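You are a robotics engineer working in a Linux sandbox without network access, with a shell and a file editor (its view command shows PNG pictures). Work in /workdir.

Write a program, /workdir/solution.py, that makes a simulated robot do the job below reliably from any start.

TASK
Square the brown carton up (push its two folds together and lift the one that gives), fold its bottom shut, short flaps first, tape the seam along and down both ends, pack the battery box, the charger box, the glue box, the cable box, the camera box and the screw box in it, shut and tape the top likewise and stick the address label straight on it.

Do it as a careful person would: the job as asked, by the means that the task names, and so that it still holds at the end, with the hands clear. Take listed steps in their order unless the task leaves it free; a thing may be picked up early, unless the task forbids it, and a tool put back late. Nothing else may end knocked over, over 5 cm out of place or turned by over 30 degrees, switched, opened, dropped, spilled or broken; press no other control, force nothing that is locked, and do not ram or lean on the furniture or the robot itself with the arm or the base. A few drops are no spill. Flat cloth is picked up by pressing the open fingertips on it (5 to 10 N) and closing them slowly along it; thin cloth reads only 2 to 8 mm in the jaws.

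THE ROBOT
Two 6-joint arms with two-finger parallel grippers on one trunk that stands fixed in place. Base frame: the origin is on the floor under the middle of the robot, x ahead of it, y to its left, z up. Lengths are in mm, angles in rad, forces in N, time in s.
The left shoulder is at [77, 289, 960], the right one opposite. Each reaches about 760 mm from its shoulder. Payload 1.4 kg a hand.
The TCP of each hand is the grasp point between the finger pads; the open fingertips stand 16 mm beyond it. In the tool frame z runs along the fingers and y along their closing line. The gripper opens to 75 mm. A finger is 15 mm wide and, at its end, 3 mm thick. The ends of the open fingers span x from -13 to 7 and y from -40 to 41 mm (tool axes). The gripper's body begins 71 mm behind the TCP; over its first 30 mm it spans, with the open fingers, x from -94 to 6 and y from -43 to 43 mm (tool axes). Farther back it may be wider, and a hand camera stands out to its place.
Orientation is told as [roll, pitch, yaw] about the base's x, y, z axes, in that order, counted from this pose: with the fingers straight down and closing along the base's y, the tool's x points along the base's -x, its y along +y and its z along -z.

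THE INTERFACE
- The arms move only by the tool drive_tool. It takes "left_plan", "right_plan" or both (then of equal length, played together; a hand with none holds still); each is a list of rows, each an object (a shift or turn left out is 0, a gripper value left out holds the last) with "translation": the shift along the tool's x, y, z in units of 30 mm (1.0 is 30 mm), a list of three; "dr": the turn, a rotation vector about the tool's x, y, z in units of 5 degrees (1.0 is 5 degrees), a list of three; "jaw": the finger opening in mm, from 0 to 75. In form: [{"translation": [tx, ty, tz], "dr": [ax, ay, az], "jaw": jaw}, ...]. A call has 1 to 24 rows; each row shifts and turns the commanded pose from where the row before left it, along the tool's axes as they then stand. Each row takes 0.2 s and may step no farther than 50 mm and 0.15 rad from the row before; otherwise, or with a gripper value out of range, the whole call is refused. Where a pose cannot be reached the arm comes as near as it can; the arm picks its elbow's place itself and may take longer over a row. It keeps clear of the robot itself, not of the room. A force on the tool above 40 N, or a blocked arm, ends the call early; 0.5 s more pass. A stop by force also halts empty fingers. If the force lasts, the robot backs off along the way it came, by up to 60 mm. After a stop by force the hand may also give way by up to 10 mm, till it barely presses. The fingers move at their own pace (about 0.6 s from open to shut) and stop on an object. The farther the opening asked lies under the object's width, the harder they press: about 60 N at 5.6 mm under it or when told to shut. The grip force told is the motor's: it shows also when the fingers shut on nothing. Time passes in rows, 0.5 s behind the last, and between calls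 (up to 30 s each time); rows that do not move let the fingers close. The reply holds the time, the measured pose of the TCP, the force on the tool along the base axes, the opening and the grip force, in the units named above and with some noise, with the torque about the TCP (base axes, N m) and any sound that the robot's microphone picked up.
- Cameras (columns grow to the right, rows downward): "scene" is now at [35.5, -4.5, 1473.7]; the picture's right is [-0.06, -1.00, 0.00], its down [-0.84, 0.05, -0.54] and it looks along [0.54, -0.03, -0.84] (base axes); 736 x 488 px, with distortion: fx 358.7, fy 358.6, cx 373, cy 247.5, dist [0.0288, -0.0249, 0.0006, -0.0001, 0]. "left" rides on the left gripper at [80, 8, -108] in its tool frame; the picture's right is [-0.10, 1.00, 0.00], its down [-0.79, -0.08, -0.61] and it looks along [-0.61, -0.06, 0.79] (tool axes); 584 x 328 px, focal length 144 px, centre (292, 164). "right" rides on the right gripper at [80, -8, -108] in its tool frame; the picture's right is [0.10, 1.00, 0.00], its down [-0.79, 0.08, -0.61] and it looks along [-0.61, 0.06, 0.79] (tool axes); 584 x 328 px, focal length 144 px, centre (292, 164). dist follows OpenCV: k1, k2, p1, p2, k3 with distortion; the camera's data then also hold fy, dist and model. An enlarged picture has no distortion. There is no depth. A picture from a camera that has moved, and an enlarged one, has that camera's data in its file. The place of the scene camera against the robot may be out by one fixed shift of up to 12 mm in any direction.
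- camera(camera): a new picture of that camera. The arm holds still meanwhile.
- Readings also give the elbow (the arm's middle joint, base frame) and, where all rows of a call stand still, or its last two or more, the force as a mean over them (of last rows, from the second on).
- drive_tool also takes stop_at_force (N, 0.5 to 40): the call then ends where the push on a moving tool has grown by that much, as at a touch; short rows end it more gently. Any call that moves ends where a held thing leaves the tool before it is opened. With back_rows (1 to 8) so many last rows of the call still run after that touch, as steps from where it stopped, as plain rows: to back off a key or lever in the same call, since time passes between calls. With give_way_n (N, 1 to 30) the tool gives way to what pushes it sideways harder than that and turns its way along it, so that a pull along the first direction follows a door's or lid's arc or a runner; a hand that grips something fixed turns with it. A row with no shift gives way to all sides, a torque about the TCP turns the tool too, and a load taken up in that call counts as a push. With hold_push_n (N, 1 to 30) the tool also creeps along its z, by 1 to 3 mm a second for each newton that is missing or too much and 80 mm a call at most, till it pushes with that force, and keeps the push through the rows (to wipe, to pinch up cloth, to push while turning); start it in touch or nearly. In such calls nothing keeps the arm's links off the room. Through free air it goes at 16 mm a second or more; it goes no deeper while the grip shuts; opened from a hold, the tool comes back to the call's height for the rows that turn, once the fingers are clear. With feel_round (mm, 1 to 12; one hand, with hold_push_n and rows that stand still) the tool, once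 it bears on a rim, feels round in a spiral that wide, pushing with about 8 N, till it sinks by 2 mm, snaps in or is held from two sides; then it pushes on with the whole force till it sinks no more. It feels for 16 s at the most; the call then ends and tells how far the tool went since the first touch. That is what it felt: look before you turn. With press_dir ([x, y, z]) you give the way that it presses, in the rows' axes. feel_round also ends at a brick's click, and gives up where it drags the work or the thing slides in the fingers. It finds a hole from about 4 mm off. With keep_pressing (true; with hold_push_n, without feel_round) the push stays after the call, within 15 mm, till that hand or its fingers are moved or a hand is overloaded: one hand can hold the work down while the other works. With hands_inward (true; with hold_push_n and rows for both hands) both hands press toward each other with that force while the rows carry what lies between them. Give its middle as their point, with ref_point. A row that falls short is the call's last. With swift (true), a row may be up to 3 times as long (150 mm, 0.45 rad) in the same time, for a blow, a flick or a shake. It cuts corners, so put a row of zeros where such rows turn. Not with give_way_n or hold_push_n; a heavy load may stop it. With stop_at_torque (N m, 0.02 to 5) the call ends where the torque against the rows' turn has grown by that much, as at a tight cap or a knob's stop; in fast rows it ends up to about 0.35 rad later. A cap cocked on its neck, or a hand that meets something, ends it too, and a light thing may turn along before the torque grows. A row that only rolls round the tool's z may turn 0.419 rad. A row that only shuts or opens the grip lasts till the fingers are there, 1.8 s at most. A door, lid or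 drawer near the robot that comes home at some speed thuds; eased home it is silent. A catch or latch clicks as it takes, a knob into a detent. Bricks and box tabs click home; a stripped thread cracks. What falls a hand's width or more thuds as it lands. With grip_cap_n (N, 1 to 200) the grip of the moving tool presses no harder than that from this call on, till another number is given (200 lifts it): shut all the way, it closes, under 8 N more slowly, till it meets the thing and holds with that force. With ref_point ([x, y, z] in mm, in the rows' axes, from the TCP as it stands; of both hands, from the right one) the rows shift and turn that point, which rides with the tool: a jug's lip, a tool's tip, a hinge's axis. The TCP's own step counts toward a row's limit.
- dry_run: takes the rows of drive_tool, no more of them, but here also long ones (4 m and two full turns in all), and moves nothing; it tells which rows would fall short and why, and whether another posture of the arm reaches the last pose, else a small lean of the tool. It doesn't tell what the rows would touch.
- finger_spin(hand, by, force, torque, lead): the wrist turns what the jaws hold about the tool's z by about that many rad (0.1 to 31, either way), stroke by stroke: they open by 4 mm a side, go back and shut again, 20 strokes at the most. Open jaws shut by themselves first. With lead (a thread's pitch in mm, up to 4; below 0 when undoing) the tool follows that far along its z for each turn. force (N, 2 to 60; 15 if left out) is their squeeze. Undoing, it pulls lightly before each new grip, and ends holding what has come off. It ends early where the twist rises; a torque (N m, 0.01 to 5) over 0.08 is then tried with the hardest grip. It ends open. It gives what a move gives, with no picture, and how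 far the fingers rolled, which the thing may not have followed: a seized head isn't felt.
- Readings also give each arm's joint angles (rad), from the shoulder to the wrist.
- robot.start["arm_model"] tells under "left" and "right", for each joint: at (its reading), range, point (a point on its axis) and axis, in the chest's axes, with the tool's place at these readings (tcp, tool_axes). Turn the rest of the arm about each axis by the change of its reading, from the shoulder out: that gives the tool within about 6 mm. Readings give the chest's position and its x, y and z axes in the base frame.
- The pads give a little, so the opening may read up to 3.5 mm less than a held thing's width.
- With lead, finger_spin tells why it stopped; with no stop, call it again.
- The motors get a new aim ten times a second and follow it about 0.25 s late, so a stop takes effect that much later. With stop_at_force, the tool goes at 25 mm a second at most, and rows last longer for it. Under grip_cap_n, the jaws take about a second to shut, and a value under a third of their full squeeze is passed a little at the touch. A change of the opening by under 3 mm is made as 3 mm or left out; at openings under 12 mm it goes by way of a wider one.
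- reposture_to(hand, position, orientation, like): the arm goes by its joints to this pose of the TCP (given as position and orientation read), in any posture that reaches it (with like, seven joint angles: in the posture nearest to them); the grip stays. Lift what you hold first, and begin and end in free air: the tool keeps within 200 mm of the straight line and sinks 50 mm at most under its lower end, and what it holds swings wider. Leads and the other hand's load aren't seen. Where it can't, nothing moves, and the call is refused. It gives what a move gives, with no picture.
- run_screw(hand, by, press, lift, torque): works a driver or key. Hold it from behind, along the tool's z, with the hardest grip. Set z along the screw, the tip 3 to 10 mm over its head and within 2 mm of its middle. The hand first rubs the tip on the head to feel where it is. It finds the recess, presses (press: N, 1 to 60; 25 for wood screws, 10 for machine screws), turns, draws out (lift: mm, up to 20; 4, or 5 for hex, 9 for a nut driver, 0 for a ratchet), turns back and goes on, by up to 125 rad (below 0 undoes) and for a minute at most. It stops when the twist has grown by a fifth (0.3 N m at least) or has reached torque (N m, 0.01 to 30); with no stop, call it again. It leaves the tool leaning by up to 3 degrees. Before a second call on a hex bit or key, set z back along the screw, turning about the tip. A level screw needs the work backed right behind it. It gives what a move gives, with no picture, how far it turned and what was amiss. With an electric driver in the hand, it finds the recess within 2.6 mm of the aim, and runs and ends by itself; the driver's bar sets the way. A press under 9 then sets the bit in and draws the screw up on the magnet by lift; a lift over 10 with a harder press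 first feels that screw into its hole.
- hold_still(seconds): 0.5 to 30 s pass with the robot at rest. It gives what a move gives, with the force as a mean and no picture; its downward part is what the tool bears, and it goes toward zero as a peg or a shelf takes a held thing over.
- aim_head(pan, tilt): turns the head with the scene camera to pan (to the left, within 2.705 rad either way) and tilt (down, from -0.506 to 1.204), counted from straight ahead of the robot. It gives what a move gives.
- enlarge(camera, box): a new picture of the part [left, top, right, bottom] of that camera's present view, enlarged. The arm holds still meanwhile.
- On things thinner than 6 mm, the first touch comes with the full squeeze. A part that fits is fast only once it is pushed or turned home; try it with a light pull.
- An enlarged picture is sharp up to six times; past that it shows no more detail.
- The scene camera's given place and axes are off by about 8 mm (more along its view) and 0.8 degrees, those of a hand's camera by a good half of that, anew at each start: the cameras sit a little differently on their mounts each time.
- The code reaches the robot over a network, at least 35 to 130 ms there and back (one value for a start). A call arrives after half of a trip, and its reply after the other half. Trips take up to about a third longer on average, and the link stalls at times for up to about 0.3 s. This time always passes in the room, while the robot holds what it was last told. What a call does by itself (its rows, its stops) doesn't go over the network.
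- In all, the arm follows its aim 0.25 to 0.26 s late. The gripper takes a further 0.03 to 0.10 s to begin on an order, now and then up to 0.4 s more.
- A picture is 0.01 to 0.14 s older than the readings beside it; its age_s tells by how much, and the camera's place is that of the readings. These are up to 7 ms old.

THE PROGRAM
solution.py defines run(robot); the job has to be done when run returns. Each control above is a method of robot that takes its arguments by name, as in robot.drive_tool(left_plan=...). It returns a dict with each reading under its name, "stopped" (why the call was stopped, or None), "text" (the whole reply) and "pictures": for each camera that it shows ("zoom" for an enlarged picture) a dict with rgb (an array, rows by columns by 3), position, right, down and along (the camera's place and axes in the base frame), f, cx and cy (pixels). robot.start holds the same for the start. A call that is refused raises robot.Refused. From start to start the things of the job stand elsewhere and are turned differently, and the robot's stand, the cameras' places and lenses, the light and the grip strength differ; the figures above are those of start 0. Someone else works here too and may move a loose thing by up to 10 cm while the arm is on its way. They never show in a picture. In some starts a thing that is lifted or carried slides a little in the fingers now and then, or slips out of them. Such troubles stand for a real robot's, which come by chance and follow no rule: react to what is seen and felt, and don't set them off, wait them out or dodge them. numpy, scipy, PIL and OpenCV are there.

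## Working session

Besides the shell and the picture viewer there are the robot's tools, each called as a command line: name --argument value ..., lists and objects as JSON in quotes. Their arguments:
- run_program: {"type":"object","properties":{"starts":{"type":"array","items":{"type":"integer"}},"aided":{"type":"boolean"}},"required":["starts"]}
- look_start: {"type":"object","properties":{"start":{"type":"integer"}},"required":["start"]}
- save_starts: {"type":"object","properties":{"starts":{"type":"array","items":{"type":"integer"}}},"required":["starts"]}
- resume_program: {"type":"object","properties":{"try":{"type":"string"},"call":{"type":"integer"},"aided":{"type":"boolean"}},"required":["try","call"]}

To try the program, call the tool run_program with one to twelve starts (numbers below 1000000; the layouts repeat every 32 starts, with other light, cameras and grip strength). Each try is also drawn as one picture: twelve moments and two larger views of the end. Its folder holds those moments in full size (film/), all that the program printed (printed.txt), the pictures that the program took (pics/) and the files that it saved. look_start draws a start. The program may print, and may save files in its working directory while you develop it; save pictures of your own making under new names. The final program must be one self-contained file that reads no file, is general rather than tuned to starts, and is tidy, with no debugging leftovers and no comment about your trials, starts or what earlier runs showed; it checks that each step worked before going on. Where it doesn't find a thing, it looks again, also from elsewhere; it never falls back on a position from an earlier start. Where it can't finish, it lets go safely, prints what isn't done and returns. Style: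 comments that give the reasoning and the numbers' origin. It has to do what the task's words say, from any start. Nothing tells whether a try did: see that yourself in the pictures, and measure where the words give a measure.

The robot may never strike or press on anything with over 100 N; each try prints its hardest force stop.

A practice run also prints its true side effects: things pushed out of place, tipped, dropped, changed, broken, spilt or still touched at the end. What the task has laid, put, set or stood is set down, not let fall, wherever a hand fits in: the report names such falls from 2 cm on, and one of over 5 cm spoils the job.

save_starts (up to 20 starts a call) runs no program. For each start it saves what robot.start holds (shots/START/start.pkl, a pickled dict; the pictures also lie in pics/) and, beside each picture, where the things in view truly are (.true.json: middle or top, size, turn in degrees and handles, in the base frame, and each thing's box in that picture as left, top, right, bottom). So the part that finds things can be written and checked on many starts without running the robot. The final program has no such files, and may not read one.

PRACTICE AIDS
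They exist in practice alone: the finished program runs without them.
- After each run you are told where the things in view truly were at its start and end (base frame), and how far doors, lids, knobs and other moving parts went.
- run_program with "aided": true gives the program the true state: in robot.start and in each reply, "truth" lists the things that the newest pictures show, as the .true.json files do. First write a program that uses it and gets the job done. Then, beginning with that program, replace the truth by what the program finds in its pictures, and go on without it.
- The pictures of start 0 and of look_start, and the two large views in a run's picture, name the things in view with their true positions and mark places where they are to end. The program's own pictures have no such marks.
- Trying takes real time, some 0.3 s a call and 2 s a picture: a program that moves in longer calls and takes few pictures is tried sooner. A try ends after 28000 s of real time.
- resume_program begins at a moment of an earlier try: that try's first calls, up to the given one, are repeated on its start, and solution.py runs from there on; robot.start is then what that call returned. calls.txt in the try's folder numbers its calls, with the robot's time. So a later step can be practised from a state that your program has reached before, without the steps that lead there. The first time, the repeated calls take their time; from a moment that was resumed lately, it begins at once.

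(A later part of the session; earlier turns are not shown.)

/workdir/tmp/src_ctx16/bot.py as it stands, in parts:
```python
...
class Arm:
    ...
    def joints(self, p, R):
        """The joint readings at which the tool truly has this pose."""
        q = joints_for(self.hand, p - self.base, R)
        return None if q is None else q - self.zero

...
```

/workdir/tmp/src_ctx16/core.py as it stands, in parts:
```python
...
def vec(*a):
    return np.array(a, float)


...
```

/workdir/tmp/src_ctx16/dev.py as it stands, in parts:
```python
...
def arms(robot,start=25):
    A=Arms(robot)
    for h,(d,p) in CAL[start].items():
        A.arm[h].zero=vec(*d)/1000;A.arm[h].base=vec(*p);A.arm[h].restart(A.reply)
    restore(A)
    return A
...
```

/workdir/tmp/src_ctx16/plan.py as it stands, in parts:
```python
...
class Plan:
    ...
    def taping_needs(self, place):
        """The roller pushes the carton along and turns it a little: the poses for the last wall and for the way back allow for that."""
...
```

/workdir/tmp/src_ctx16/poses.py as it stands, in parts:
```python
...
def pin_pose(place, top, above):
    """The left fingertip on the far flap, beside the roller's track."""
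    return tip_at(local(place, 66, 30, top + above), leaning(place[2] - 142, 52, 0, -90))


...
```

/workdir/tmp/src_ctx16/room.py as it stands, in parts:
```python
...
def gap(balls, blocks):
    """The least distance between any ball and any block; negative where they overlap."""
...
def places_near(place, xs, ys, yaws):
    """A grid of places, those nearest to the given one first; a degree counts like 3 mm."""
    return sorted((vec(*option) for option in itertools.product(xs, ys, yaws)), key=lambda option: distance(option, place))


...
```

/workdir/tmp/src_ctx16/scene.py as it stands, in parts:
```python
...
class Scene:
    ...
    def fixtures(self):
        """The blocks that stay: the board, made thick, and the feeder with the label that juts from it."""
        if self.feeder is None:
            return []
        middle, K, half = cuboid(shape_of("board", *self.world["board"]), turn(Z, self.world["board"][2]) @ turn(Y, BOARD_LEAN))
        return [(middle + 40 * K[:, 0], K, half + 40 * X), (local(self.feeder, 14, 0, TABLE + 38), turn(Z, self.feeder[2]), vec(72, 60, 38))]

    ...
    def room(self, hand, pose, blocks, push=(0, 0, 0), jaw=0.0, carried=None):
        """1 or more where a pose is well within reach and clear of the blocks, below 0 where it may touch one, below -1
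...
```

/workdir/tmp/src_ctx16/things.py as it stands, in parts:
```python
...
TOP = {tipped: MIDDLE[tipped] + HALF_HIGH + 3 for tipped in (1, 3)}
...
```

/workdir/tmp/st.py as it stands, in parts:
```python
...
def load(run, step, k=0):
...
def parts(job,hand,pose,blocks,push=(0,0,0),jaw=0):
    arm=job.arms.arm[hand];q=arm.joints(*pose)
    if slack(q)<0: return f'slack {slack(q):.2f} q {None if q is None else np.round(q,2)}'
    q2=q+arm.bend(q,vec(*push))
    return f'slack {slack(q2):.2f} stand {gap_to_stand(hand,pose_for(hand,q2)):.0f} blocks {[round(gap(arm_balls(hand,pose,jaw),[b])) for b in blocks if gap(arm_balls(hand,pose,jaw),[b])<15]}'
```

```bash
cd /workdir && grep -n 'FIT gun\|FIT slip\|^\[ 4[0-9] .*gun\|> put\|> take gun' runs/098_start17/log.txt | cut -c1-200 | head -30; sed -n '645,668p' runs/098_start17/log.txt | cut -c1-170
```

```text
5:[  6   10]  FIT gun 1.00 [6] [ 538.2 -513.7   30.4] | true None
35:[ 42   78]  FIT gun 0.94 [7] [ 554.3 -521.8   31.5] | true [556.0, -520.0, 769.0] 31.0 tilt 0 @27
39:[ 42   78] gun [ 554.3 -521.8   31.5] [556.0, -520.0, 769.0] 31.0 tilt 0 @27
61:[ 52   96]   > put left [323. 254. -90.]
80:[ 68  118]   > put left [353. 449.   0.]
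100:[ 85  141]   > put left [413. 269. -90.]
267:[223  404]  > take gun
269:[225  407]   FIT gun 0.99 [225] [ 559.3 -520.6   31. ] | true [556.0, -520.0, 769.0] 31.0 tilt 0 @225
297:[251  443]    FIT slip 0.80 [250, 251] [-2.3 -0.8  1.1  0.4 -0.6  1. ] | true [636.0, -253.0, 985.0] 137.0 tilt 90 @251
330:[284  498]  > put right [ 559.3 -520.6   31. ]
340:[294  522]   FIT gun 0.95 [294] [ 558.4 -519.5   31.3] | true [556.0, -519.0, 769.0] 31.0 tilt 0 @294
650:[579 1003]   > take gun
652:[581 1007]    FIT gun 0.88 [581] [ 554.7 -522.1   31.6] | true [556.0, -519.0, 769.0] 31.0 tilt 0 @581
662:[590 1016]   > put right [ 558. -509.   35.]
668:[596 1022]    FIT gun 0.84 [596] [ 558.9 -509.7   35.5] | true [559.0, -507.0, 769.0] 35.0 tilt 0 @596
669:[596 1022]  > take gun
672:[599 1030]   FIT gun 0.99 [599] [ 564.1 -507.7   35.4] | true [559.0, -507.0, 769.0] 35.0 tilt 0 @599
699:[624 1064]    FIT slip 0.72 [623, 624] [-3.4 -0.3  6.1  0.4 -1.   0.2] | true [632.0, -262.0, 900.0] 136.0 tilt 90 @624
731:[656 1119]  > put right [ 564.1 -507.7   35.4]
755:[674 1147]    FIT slip 0.73 [673, 674] [-3.9 -0.8  5.8  0.4 -0.8  0.9] | true [631.0, -263.0, 904.0] 137.0 tilt 90 @674
786:[705 1201]  > put right [ 564.1 -507.7   35.4]
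810:[723 1229]    FIT slip 0.77 [722, 723] [ 2.2 -1.3  7.   0.3  0.1  1.3] | true [629.0, -261.0, 894.0] 140.0 tilt 89 @723
842:[755 1284]  > put right [ 564.1 -507.7   35.4]
866:[773 1312]    FIT slip 0.77 [772, 773] [ 2.2 -1.2  7.2  0.2  0.3  1.6] | true [632.0, -260.0, 900.0] 138.0 tilt 90 @773
899:[806 1366]  > put right [ 564.1 -507.7   35.4]
923:[824 1395]    FIT slip 0.74 [823, 824] [ 2.7 -1.5  7.   0.3  0.3  1.4] | true [633.0, -260.0, 899.0] 138.0 tilt 90 @824
954:[855 1448]  > put right [ 564.1 -507.7   35.4]
978:[873 1476]    FIT slip 0.75 [872, 873] [ 2.7 -1.7  7.   0.3  0.4  1.4] | true [633.0, -257.0, 900.0] 138.0 tilt 90 @873
1010:[905 1530]  > put right [ 564.1 -507.7   35.4]
1019:[908 1534]  > put right [ 554.3 -521.8   31.5]
[576  994]   m5 l:[321  28 807] lag[ 0 -2  4] P[0 0 0] w0 r:[ 558 -198  810] lag[2 2 1] P[0 0 0] w0 
[577  998]  m20 l:[152 539 987] lag[-1  4 -3] P[0 0 0] w0 
[578 1003]  m19 r:[ 151 -544  982] lag[1 2 2] P[0 0 0] w0 
[579 1003]  FIT carton 0.94 [579] [439.  -85.   46.9  88.   90.   90.   90.   90.   90.   52.8  90.   52.3   3. ] | true inside [397.0, -48.0, 748.0] -92.0 
[579 1003]  > park gun
[579 1003]   > take gun
[580 1007]    m15 r:[ 515 -564  809] lag[ 2 -1  3] P[0 0 0] w44 
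[581 1007]    FIT gun 0.88 [581] [ 554.7 -522.1   31.6] | true [556.0, -519.0, 769.0] 31.0 tilt 0 @581
[582 1008]    m2 r:[ 511 -567  781] lag[ 2 -1  3] P[0 0 0] w44 
[583 1008]    m1 r:[ 510 -568  777] lag[3 0 7] P[0 0 0] w44 
[584 1009]    m1 r:[ 512 -568  784] lag[1 1 1] P[0 0 0] w44 
[585 1010]    m1 r:[ 514 -567  786] lag[-1 -1 -2] P[0 0 0] w44 
[586 1011]    m4 r:[ 514 -567  760] lag[-1 -1 -4] P[0 0 0] w44 
[587 1012]    m1 r:[ 514 -567  756] lag[-1 -1  0] P[0 0 0] w44 
[588 1013]    m1 r:[ 514 -568  756] lag[-1  0  0] P[0 0 0] w22 
[589 1014]    m1 r:[ 514 -568  756] lag[-1  0  0] P[0 0 0] w22 
[590 1016]    m6 r:[ 514 -566  811] lag[-1 -2  0] P[0 0 0] w22 
[590 1016]   > put right [ 558. -509.   35.]
[591 1016]    m1 r:[ 520 -556  813] lag[ 0  0 -1] P[0 0 0] w22 
[592 1018]    m4 r:[ 519 -556  770] lag[ 1 -1  1] P[0 0 0] w22 
[593 1019]    m4 r:[ 521 -557  756] lag[-1  0 -2] P[0 0 0] w22 
[594 1020]    m1 r:[ 519 -555  752] lag[ 1 -1  2] P[0 0 0] w38 
[595 1022]    m4 r:[ 520 -555  805] lag[ 0 -1  4] P[0 0 0] w38 
[596 1022]    FIT gun 0.84 [596] [ 558.9 -509.7   35.5] | true [559.0, -507.0, 769.0] 35.0 tilt 0 @596
```

```bash
cd /workdir && grep -n 'PLAN\|FIT gun\|FIT slip\|\] gun' runs/098_start28/log.txt | cut -c1-200 | head -12; sed -n '261,343p' runs/098_start28/log.txt | cut -c1-200 | grep -v ' m1 ' | tail -52
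```

```text
5:[  6   10]  FIT gun 0.79 [6] [ 469.9 -580.5    4.1] | true [449.0, -573.0, 769.0] 5.0 tilt 0 @6
35:[ 42   82]  FIT gun 0.98 [7] [ 458.2 -572.2    5.2] | true [449.0, -573.0, 769.0] 5.0 tilt 0 @42
37:[ 42   82] PLAN [400. -50.   0.] [ 440. -105.   44.] [400. -50.   0.] [ 470. -100.   -8.] table [ 252.3 -856.   872.3  485. ] board [ 748.5 -206.5   -0.4]
39:[ 42   82] gun [ 458.2 -572.2    5.2] [449.0, -573.0, 769.0] 5.0 tilt 0 @42
286:[230  446]    FIT gun 0.81 [230] [ 460.6 -574.3    5.2] | true [449.0, -573.0, 769.0] 5.0 tilt 0 @230
299:[242  460]    FIT gun 0.80 [242] [ 467.5 -595.    19.8] | true [451.0, -595.0, 769.0] 20.0 tilt 0 @242
303:[245  468]   FIT gun 0.87 [245] [ 460.9 -597.7   19.5] | true [451.0, -595.0, 769.0] 20.0 tilt 0 @245
329:[269  505]    FIT slip 0.81 [268, 269] [ 2.5 -0.9 -0.7 -0.1 -0.8  0.3] | true [608.0, -298.0, 982.0] 132.0 tilt 91 @269
403:[304  556]    FIT slip 0.82 [303, 304] [ 2.1 -1.3 -0.2  0.  -0.6  0.8] | true [608.0, -296.0, 987.0] 134.0 tilt 90 @304
475:[337  607]    FIT slip 0.79 [336, 337] [ 2.9 -1.5 -0.3 -0.1 -0.4  1. ] | true [608.0, -295.0, 987.0] 133.0 tilt 90 @337
547:[370  658]    FIT slip 0.78 [369, 370] [ 2.4 -1.7 -0.4 -0.1 -0.4  1. ] | true [609.0, -295.0, 987.0] 133.0 tilt 90 @370
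620:[404  708]    FIT slip 0.79 [403, 404] [ 1.9 -1.7 -0.5 -0.  -0.4  1. ] | true [608.0, -296.0, 988.0] 133.0 tilt 90 @404
[224  432]   m4 l:[354 -14 885] lag[ 0 -3  1] P[0 0 0] w0 r:[ 529 -192  885] lag[-4 -1  1] P[0 0 0] w0 
[225  433]   m5 l:[327  11 886] lag[-1  1  0] P[0 0 0] w0 r:[ 553 -223  886] lag[0 0 0] P[0 0 0] w0 
[226  438]  m21 l:[149 541 983] lag[2 2 1] P[0 0 0] w0 
[227  443]  m21 r:[ 151 -544  983] lag[0 1 1] P[0 0 0] w0 
[228  443]  FIT carton 1.00 [228] [ 441.7 -104.4   42.9   91.8   90.    53.4   90.    51.8    1.7   -1.5    0.4    1.2    1. ] | true inside [433.0, -104.0, 921.0] -47.0 
[228  443]  > park gun
[228  443]   > take gun
[229  446]    m10 r:[ 393 -595  807] lag[0 0 1] P[0 0 0] w45 
[230  446]    FIT gun 0.81 [230] [ 460.6 -574.3    5.2] | true [449.0, -573.0, 769.0] 5.0 tilt 0 @230
[231  447]    m2 r:[ 396 -598  781] lag[0 0 0] P[0 0 0] w45 
[232  449]    m4 r:[ 396 -597  752] lag[0 0 1] P[0 0 0] w45 
[235  452]    m5 r:[ 394 -596  805] lag[ 2 -2  3] P[0 0 0] w22 
[235  452]   > put right [ 462.3 -596.    20. ]
[236  454]    m4 r:[ 403 -634  807] lag[ 2 -1  0] P[0 0 0] w22 
[237  455]    m4 r:[ 404 -636  768] lag[ 2  1 -2] P[0 0 0] w22 
[239  458]    m4 r:[ 406 -635  751] lag[-1  0 -1] P[0 0 0] w22 
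[241  460]    m4 r:[ 405 -635  804] lag[0 0 1] P[0 0 0] w38 
[242  460]    FIT gun 0.80 [242] [ 467.5 -595.    19.8] | true [451.0, -595.0, 769.0] 20.0 tilt 0 @242
[242  460]  > take gun
[243  466]   m24 r:[ 403 -600  873] lag[ 16 -31 -65] P[0 0 0] w45 
[244  468]   m6 r:[ 416 -632  806] lag[3 1 2] P[0 0 0] w45 
[245  468]   FIT gun 0.87 [245] [ 460.9 -597.7   19.5] | true [451.0, -595.0, 769.0] 20.0 tilt 0 @245
[246  469]   m2 r:[ 410 -635  781] lag[1 2 0] P[0 0 0] w45 
[250  473]   m4 r:[ 412 -634  755] lag[ 0  1 -2] P[0 0 0] w45 
[253  477]   m6 r:[ 411 -632  806] lag[ 1 -1  2] P[0 0 0] w22 
[254  477]  FIT carton 1.00 [254] [ 441.8 -104.3   42.9   91.8   90.    53.4   90.    51.9    1.6   -1.2    0.1    1.1    1. ] | true inside [433.0, -104.0, 921.0] -47.0 
[254  477]  > lay_tape
[255  483]   m24 r:[ 628 -503  942] lag[ 30 185 137] P[0 0 0] w22 
[256  488]   m21 r:[ 658 -318 1078] lag[1 0 0] P[0 0 0] w22 
[256  488]   > shut_long_flaps [ 441.8 -104.3   42.9]
[257  494]    m24 l:[470  56 997] lag[ -58 -127    9] P[0 0 0] w75 
[258  495]    m4 l:[ 408  -74 1005] lag[3 3 1] P[0 0 0] w75 
[259  495]    FIT carton 0.94 [259] [ 441.9 -104.4   42.9   91.8   90.    53.4   90.    51.9    1.6   -1.2    0.1    1.1    1. ] | true inside [433.0, -104.0, 921.0] -47.0 lb=94 fb=53 lw=92 bb=53 rb=9
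[261  498]    m4 l:[412 -70 975] lag[-1 -2  0] P[0 0 0] w68 
[262  499]    m2 l:[411 -68 959] lag[ 1 -3  4] P[ 0  0 -5] w58 
[263  500]    m3 l:[410 -67 940] lag[ 2 -4  9] P[ 0  0 -9] w48 
[264  501]    m3 l:[409 -66 926] lag[ 2 -5  5] P[  0   0 -18] w41 
[265  502]    m2 l:[410 -66 926] lag[ 1 -5  0] P[  0   0 -18] w41 LEAD79/0.10 
[266  503]    m2 l:[410 -66 926] lag[ 1 -5  0] P[  0   0 -18] w41 LEAD79/0.10 
[267  505]   m4 r:[ 637 -296 1042] lag[1 0 1] P[0 0 0] w22 
[267  505]   > see_gun_in_hand
[269  505]    FIT slip 0.81 [268, 269] [ 2.5 -0.9 -0.7 -0.1 -0.8  0.3] | true [608.0, -298.0, 982.0] 132.0 tilt 91 @269
[271  506]   m2 r:[ 538 -219  876] lag[ 1  1 -1] P[0 0 0] w22  | roller [  -8 -146  -41] g25 skew-0 in [433.0, -104.0, 921.0] -47.0
[272  508]   m4 r:[ 527 -204  875] lag[ 5 -1  0] P[-4  4  0] w22  rip | roller [  -7 -132  -42] g25 skew-0 in [433.0, -104.0, 921.0] -47.0
[273  510]   m5 r:[ 529 -203  906] lag[1 2 3] P[-4  4  0] w22  rip | roller [  -3 -132  -11] g24 skew-0 in [433.0, -104.0, 921.0] -47.0
[274  511]   m2 r:[ 533 -204  915] lag[0 4 5] P[-1  1  0] w22  | roller [   0 -131   -1] g25 skew0 in [433.0, -104.0, 921.0] -47.0
[279  515]   m3 r:[ 520 -186  936] lag[0 3 4] P[ 0  0 -6] w22  rip | roller [  -1 -107   20] g25 skew-1 in [433.0, -104.0, 921.0] -47.0
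[280  518]   m8 r:[ 490 -154  935] lag[ 3 -1  1] P[-1  1 -6] w22  rip | roller [  1 -64  20] g20 skew-0 in [433.0, -104.0, 921.0] -47.0
[281  520]   m7 r:[ 459 -122  935] lag[ 3 -1  0] P[-1  1 -6] w22  rip | roller [  1 -20  20] g20 skew0 in [433.0, -104.0, 921.0] -47.0
[282  521]   m4 l:[412 -69 960] lag[-1 -2  6] P[0 0 0] w42  | roller [  1 -20  20] g20 skew0 in [433.0, -104.0, 921.0] -47.0
[282  521]   EXC lay_tape Failed('the left hand cannot reach [469. -24. 970.]')
[282  521]  EXC tape Failed('the left hand cannot reach [469. -24. 970.]')
```

```bash
cd /workdir && cat src/core.py | sed -n 60,154p; cat src/room.py; cat tmp/st.py
```

```text
def compose(pose, inner):
    """A pose given in the frame of another."""
    return pose[0] + pose[1] @ inner[0], pose[1] @ inner[1]


def inverse(pose):
    return -pose[1].T @ pose[0], pose[1].T


def shifted(pose, by):
    return pose[0] + by, pose[1]


def wrap(degrees, period=360.0):
    return (degrees + period / 2) % period - period / 2


# The middle of the fingertips' ends, and their corner on the camera's side, in the tool frame.
TIP, TIP_CORNER = vec(-3, 0, 16), vec(7, 0, 16)
# Link lengths and joint ranges as robot.start["arm_model"] gives them.
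UPPER, FORE, FORE_BEND = 264.0, math.hypot(245, 60), math.atan2(60, 245)
WRIST_LINK, TCP_FROM_WRIST = 74.0, vec(44.0, 0.0, 166.3)
LOW = np.array([-2.583, -1.536, 0.035, -1.536, 0.035, -2.059])
HIGH = np.array([3.019, 2.059, 3.054, 1.536, 3.107, 2.059])


def joints_for(hand, p, R):
    """The six joint angles that put the TCP at this pose, elbow up; None beyond the arm's length."""
    s = -SIDE[hand]
    w = p - R @ TCP_FROM_WRIST - vec(60, 300 * SIDE[hand], 960)
    yaw = math.atan2(w[1], w[0])
    M = from_rotvec(-yaw * Z) @ R
    z = M[:, 2]
    swing = math.asin(np.clip(z[1], -1, 1))
    best = None
    for flip in (0, 1):
        pitch = math.atan2(-z[2], z[0]) + flip * math.pi
        sw = swing if not flip else wrap(math.pi - swing, 2 * math.pi)
        rest = (from_rotvec(pitch * Y) @ from_rotvec(sw * Z)).T @ M
        roll = math.atan2(rest[2, 1], rest[1, 1])
        r = math.hypot(w[0], w[1]) - 20 - WRIST_LINK * math.cos(pitch)
        h = w[2] + WRIST_LINK * math.sin(pitch)
        d = math.hypot(r, h)
        c = (d * d - UPPER ** 2 - FORE ** 2) / (2 * UPPER * FORE)
        if abs(c) > 1:
            continue
        bend = math.acos(c)
        shoulder = math.atan2(r, h) - math.atan2(FORE * math.sin(bend), UPPER + FORE * math.cos(bend))
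        elbow = bend + FORE_BEND
        wrist = wrap(pitch - shoulder - elbow + math.pi / 2, 2 * math.pi)
        q = np.array([s * yaw, shoulder, elbow, wrist, math.pi / 2 - s * sw, s * roll])
        if best is None or slack(q) > slack(best):
            best = q
    return best


def slack(q):
    """Distance (rad) of the tightest joint from its end. An elbow within 0.4 rad of straight counts as at its end:
    there the readings no longer tell where the hand is."""
    if q is None:
        return -1.0
    return float(min((q - LOW).min(), (HIGH - q).min(), q[2] - FORE_BEND - 0.4))


def reach(hand, p, R):
    return slack(joints_for(hand, p, R))


def pose_for(hand, q):
    s = -SIDE[hand]
    A = from_rotvec(s * q[0] * Z)
    pitch = q[1] + q[2] - math.pi / 2 + q[3]
    fore = q[1] + q[2] - FORE_BEND
    w = vec(20 + UPPER * math.sin(q[1]) + FORE * math.sin(fore) + WRIST_LINK * math.cos(pitch), 0,
            UPPER * math.cos(q[1]) + FORE * math.cos(fore) - WRIST_LINK * math.sin(pitch))
    R = A @ from_rotvec(pitch * Y) @ from_rotvec(s * (math.pi / 2 - q[4]) * Z) @ from_rotvec(s * q[5] * X) @ LEVEL
    return vec(60, 300 * SIDE[hand], 960) + A @ w + R @ TCP_FROM_WRIST, R


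def read_pose(reply, hand):
    return np.array(reply[hand + "_position"], float), Rotation.from_euler("xyz", reply[hand + "_orientation"]).as_matrix() @ DOWN


def read_joints(reply, hand):
    return np.delete(np.array(reply[hand + "_joint angles"], float), 2)


def jacobian(hand, q):
    """Rows: TCP shift (m) and turn (rad) per rad of each joint."""
    p, R = pose_for(hand, q)
    cols = []
    for dq in np.eye(6) * 1e-5:
        p1, R1 = pose_for(hand, q + dq)
        cols.append(np.r_[(p1 - p) / 1000, rotvec(R1 @ R.T)] / 1e-5)
    return np.array(cols).T


# ---------------------------------------------------------------- keeping clear

# A finger as balls (x, y from its pad, z, radius), then the gripper's body and the camera on its stalk.
FINGER_BALLS = np.array([(-8, 1, 12, 4), (2, 1, 12, 4), (-20, 3, -15, 6), (0, 3, -15, 6), (-55, 8, -55, 8), (-3, 8, -55, 8), (-35, 25, -55, 8)])
BODY_BALLS = np.array([(-44 + r * cos(a), 0.85 * r * sin(a), z, 12) for z, r in ((-81, 38), (-100, 38), (-135, 28), (-166, 25)) for a in range(0, 360, 45)]
                      + [(30, 0, -112, 10), (55, 0, -112, 10), (83, 0, -112, 22)])
# The robot keeps its arms off its own stand and the post of its head, by an outline of the hand that is somewhat
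# wider than the hand itself. Both were measured with dry_run.
STAND = [(vec(0, 0, 427), np.eye(3), vec(167, 430, 428)), (vec(-60, 0, 1100), np.eye(3), vec(40, 40, 400))]
OUTLINE = np.array([(0, 0, 10, 5), (84, 0, -118, 16), *((x, y, -62, r) for x, r in ((0, 8), (-87, 6)) for y in (-54, 54))])
TABLE_TOP = vec(600, 0, TABLE - 50), np.eye(3), vec(420, 1100, 50)


def tip_at(point, R, tip=TIP):
    return point - R @ tip, R


def local(place, *point):
    """A point given ahead of and left of a place (x, y, yaw), and by its height over the floor."""
    return vec(place[0], place[1], 0) + turn(Z, place[2]) @ vec(*point)


def cuboid(shape, K):
    """Middle, axes and half sizes of the block with these axes that holds the shape."""
    corners = np.vstack([points for _, points in shape]) @ K
    return K @ (corners.max(0) + corners.min(0)) / 2, K, np.ptp(corners, axis=0) / 2


def carried_along(balls, pose):
    return np.column_stack([balls[:, :3] @ pose[1].T + pose[0], balls[:, 3]])


def link_balls(hand, pose):
    """Balls (x, y, z, radius) that cover the arm up to its wrist."""
    q = joints_for(hand, *pose)
    if q is None:
        return EMPTY
    swung, fore = from_rotvec(-SIDE[hand] * q[0] * Z), q[1] + q[2] - FORE_BEND
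    upper, forearm = (length * swung @ vec(math.sin(angle), 0, math.cos(angle)) for length, angle in ((UPPER, q[1]), (FORE, fore)))
    elbow, wrist = vec(60, 300 * SIDE[hand], 960) + 20 * swung @ X + upper, pose[0] - pose[1] @ TCP_FROM_WRIST
    links = [(*(elbow - upper * t), 50) for t in (0.25, 0.5, 0.75, 1)] + [(*(elbow + forearm * t), 50 - 10 * t) for t in (0, 0.25, 0.5, 0.75, 1)]
    # The wrist's motor juts out square to the last link.
    motor = np.cross(wrist - elbow - forearm, swung @ Y) / WRIST_LINK
    return np.vstack([links, (*wrist, 40), (*(wrist + 36 * motor), 30), (*(wrist + 66 * motor), 32)])


def arm_balls(hand, pose, width, carried=EMPTY):
    """The same for the hand, what it carries, and the arm."""
    finger = FINGER_BALLS + (0, width / 2, 0, 0)
    return np.vstack([carried_along(np.vstack([finger, finger * (1, -1, 1, 1), BODY_BALLS, carried]), pose), link_balls(hand, pose)])


def gap(balls, blocks):
    """The least distance between any ball and any block; negative where they overlap."""
    least = 1000.0
    for middle, K, half in blocks:
        beyond = np.abs((balls[:, :3] - middle) @ K) - half
        least = min(least, (np.linalg.norm(np.maximum(beyond, 0), axis=1) + np.minimum(beyond.max(1), 0) - balls[:, 3]).min())
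    return least


def gap_to_stand(hand, pose):
    return gap(np.vstack([carried_along(OUTLINE, pose), link_balls(hand, pose) + (0, 0, 0, 3)]), STAND)


def gap_between(balls, others):
    return (np.linalg.norm(balls[:, None, :3] - others[:, :3], axis=2) - balls[:, 3:] - others[:, 3]).min()


def footprint(place, ahead, left):
    """Balls just over the table that fill these two ranges, ahead of and left of a place."""
    spans = [np.linspace(low + 10, high - 10, int((high - low) / 22) + 1) for low, high in (ahead, left)]
    points = np.array([(a, b, TABLE + 12) for a in spans[0] for b in spans[1]])
    return np.column_stack([points @ turn(Z, place[2]).T + vec(*place[:2], 0), np.full(len(points), 10.0)])


def best_of(options, rating):
    """The first option that is rated 1 or more, else the best one; and its rating."""
    best = (None, -math.inf)
    for option in options:
        mark = rating(option)
        if mark > best[1]:
            best = option, mark
        if mark >= 1:
            break
    return best


def places_near(place, xs, ys, yaws):
    """A grid of places, those nearest to the given one first; a degree counts like 3 mm."""
    return sorted((vec(*option) for option in itertools.product(xs, ys, yaws)), key=lambda option: distance(option, place))


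def distance(a, b):
    return math.hypot(a[0] - b[0], a[1] - b[1], 3 * wrap(a[2] - b[2]))
"""exec: load(run, step[, k]) -> job with the recorded state at the start of that step"""
exec(open('/workdir/tmp/v2.py').read())
def load(run, step, k=0):
    rec=pickle.load(open(f'/workdir/runs/{run}/rec.pkl','rb'))
    class R:
        start=pickle.load(open(f'/workdir/shots/0/start.pkl','rb'))
        class Refused(Exception): pass
    job=Job(R); st=[x for x in rec['states'] if x[1]==step][k]
    world, arm, job.scene.on_table, job.scene.feeder, job.scene.grey, job.held, job.packed, job.gun_home, plan = pickle.loads(st[2])
    job.world.update(world); job.plan=Plan.__new__(Plan); vars(job.plan).update(plan or {}, scene=job.scene)
    for h in HANDS: vars(job.arms.arm[h]).update(arm[h])
    job.rec=rec
    return job
def parts(job,hand,pose,blocks,push=(0,0,0),jaw=0):
    arm=job.arms.arm[hand];q=arm.joints(*pose)
    if slack(q)<0: return f'slack {slack(q):.2f} q {None if q is None else np.round(q,2)}'
    q2=q+arm.bend(q,vec(*push))
    return f'slack {slack(q2):.2f} stand {gap_to_stand(hand,pose_for(hand,q2)):.0f} blocks {[round(gap(arm_balls(hand,pose,jaw),[b])) for b in blocks if gap(arm_balls(hand,pose,jaw),[b])<15]}'
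```

```bash
cd /workdir && cat > tmp/b1.py <<'E'
exec(open('/workdir/tmp/st.py').read())
np.set_printoptions(precision=2,suppress=True,linewidth=200)
job=load('098_start28','tape the bottom')
print(job.world['left'],job.world['right'])
for place in ((440,-105,44),(441.9,-104.4,42.9),(430,-105,44),(436,-110,42)):
    place=vec(*place)
    for ab in (0,30): print(place,ab,job.arms.arm['left'].joints(*pin_pose(place,TOP[1],ab)),parts(job,'left',pin_pose(place,TOP[1],ab),[]))
p=job.plan
for place in places_near(vec(430, -105, 44), range(400, 451, 10), range(-75, -136, -10), (41, 44, 47))[:14]:
    p.fixtures=job.scene.fixtures()
    cov,mark,poses=p.taping_needs(place)
    rs=[(round(job.scene.room(h,pose,p.fixtures,push,carried=c),2),i,h) for i,(h,pose,push,c) in enumerate(poses)]
    print(place,round(mark,2),round(gap(cov,p.fixtures)/12,2),sorted(rs)[:3])
E
python3 -W ignore tmp/b1.py
```

```text
[-0.38  0.24 -0.05 -2.41 -0.21 -0.63 -1.44 -0.38  1.46] [-0.35  0.19  0.21 -2.3  -0.76 -0.56  4.05 -0.36 -0.73]
[ 440. -105.   44.] 0 [0.41 0.94 0.88 1.04 0.71 0.43] slack 0.24 stand 52 blocks []
[ 440. -105.   44.] 30 [0.41 0.95 0.74 1.16 0.71 0.43] slack 0.10 stand 52 blocks []
[ 441.9 -104.4   42.9] 0 [0.41 0.99 0.78 1.11 0.7  0.39] slack 0.14 stand 52 blocks []
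[ 441.9 -104.4   42.9] 30 [0.41 1.02 0.61 1.25 0.7  0.39] slack -0.03 q [0.41 1.02 0.61 1.25 0.7  0.39]
[ 430. -105.   44.] 0 [0.42 0.88 0.99 0.98 0.71 0.44] slack 0.35 stand 52 blocks []
[ 430. -105.   44.] 30 [0.42 0.88 0.87 1.1  0.71 0.44] slack 0.23 stand 52 blocks []
[ 436. -110.   42.] 0 [0.42 1.   0.78 1.11 0.7  0.39] slack 0.14 stand 52 blocks []
[ 436. -110.   42.] 30 [0.42 1.02 0.6  1.25 0.7  0.39] slack -0.04 q [0.42 1.02 0.6  1.25 0.7  0.39]
[ 430. -105.   44.] 1.75 5.65 [(np.float64(0.91), 21, 'right'), (1.3, 17, 'right'), (np.float64(2.07), 31, 'left')]
[ 430. -105.   41.] 0.33 5.65 [(-1.03, 9, 'left'), (np.float64(1.08), 21, 'right'), (1.19, 35, 'right')]
[ 430. -105.   47.] 2.73 5.65 [(np.float64(0.84), 21, 'right'), (1.61, 35, 'right'), (np.float64(1.91), 31, 'left')]
[ 420. -105.   44.] 1.97 6.26 [(np.float64(0.87), 21, 'right'), (1.59, 35, 'right'), (1.75, 17, 'right')]
[430. -95.  44.] 1.24 5.08 [(np.float64(0.92), 21, 'right'), (1.02, 41, 'right'), (1.9, 17, 'right')]
[ 430. -115.   44.] 2.22 6.26 [(np.float64(0.91), 21, 'right'), (1.7, 17, 'right'), (1.99, 9, 'left')]
[ 440. -105.   44.] 1.45 5.09 [(1.01, 9, 'left'), (np.float64(1.26), 21, 'right'), (1.64, 41, 'right')]
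[ 420. -105.   41.] 0.56 6.26 [(np.float64(0.9), 21, 'right'), (1.44, 41, 'right'), (1.5, 9, 'left')]
[ 420. -105.   47.] 2.73 6.26 [(np.float64(0.85), 21, 'right'), (np.float64(1.86), 31, 'left'), (1.95, 41, 'right')]
[430. -95.  41.] -0.11 5.08 [(0.37, 9, 'left'), (np.float64(1.08), 21, 'right'), (1.48, 41, 'right')]
[430. -95.  47.] 2.68 5.08 [(np.float64(0.85), 21, 'right'), (1.05, 41, 'right'), (1.35, 17, 'right')]
[ 430. -115.   41.] 0.67 6.26 [(-1.51, 9, 'left'), (np.float64(1.07), 21, 'right'), (1.55, 41, 'right')]
[ 430. -115.   47.] 2.73 6.26 [(0.7, 21, 'right'), (1.05, 35, 'right'), (np.float64(1.9), 31, 'left')]
[ 440. -105.   41.] -0.09 5.09 [(-3.83, 9, 'left'), (0.48, 8, 'left'), (1.12, 35, 'right')]
```

```bash
cd /workdir; grep -n 'EXC\|=====\|TAPE\|FOLDED' runs/098_start20/log.txt | cut -c1-170 | tail -18; grep -n 'screw' runs/098_start27/log.txt | cut -c1-200 | head -12
```

```text
713:[645 1126] ===== fold the top flaps
733:[663 1156]  FOLDED inside [396.0, -49.0, 748.0] -89.0 lw=91 lt=155 lb=90 rt=152 bb=90 rb=90 rw=91 
762:[691 1205]  FOLDED inside [396.0, -49.0, 748.0] -89.0 lt=92 ft=90 fb=90 bt=49 rt=90 rb=90 rw=91 
769:[698 1230] ===== tape the top
936:[794 1396]  TAPE False
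937:[794 1396]  EXC tape Failed('the tape does not run along the seam and down both ends')
1059:[878 1533]  TAPE False
1060:[878 1533]  EXC tape Failed('the tape does not run along the seam and down both ends')
1199:[979 1703]  TAPE False
1200:[979 1703]  EXC tape Failed('the tape does not run along the seam and down both ends')
1318:[1059 1837]  TAPE False
1319:[1059 1837]  EXC tape Failed('the tape does not run along the seam and down both ends')
1419:[1155 1999]  TAPE False
1420:[1155 1999]  EXC tape Failed('the tape does not run along the seam and down both ends')
1501:[1232 2130]  TAPE False
1502:[1232 2130]  EXC tape Failed('the tape does not run along the seam and down both ends')
1507:[1235 2132] ===== put the tape gun back
1529:[1253 2153] ===== clear the hands
13:[  6    9]  FIT screw 1.00 [6] [562.6 -39.2  20.5] | true [587.0, -37.0, 750.0] 19.0 tilt 0 @6
46:[ 42   78] screw [579.2 -33.   20. ] [587.0, -37.0, 750.0] 19.0 tilt 0 @42
80:[ 67  122]  > park screw
81:[ 67  122]   > take screw
83:[ 69  128]    FIT screw 1.00 [69] [584.3 -33.1  19.9] | true [587.0, -37.0, 750.0] 19.0 tilt 0 @69
94:[ 79  140]    EXC take Failed('the fingers did not close on the screw')
95:[ 79  140]   EXC park Failed('the fingers did not close on the screw')
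96:[ 79  140]  EXC make_room Failed('the fingers did not close on the screw')
102:[ 82  143]  > park screw
103:[ 82  143]   > take screw
105:[ 84  144]    FIT screw 1.00 [84] [584.6 -31.9  19.8] | true [587.0, -37.0, 750.0] 19.0 tilt 0 @84
116:[ 94  156]    EXC take Failed('the fingers did not close on the screw')
```

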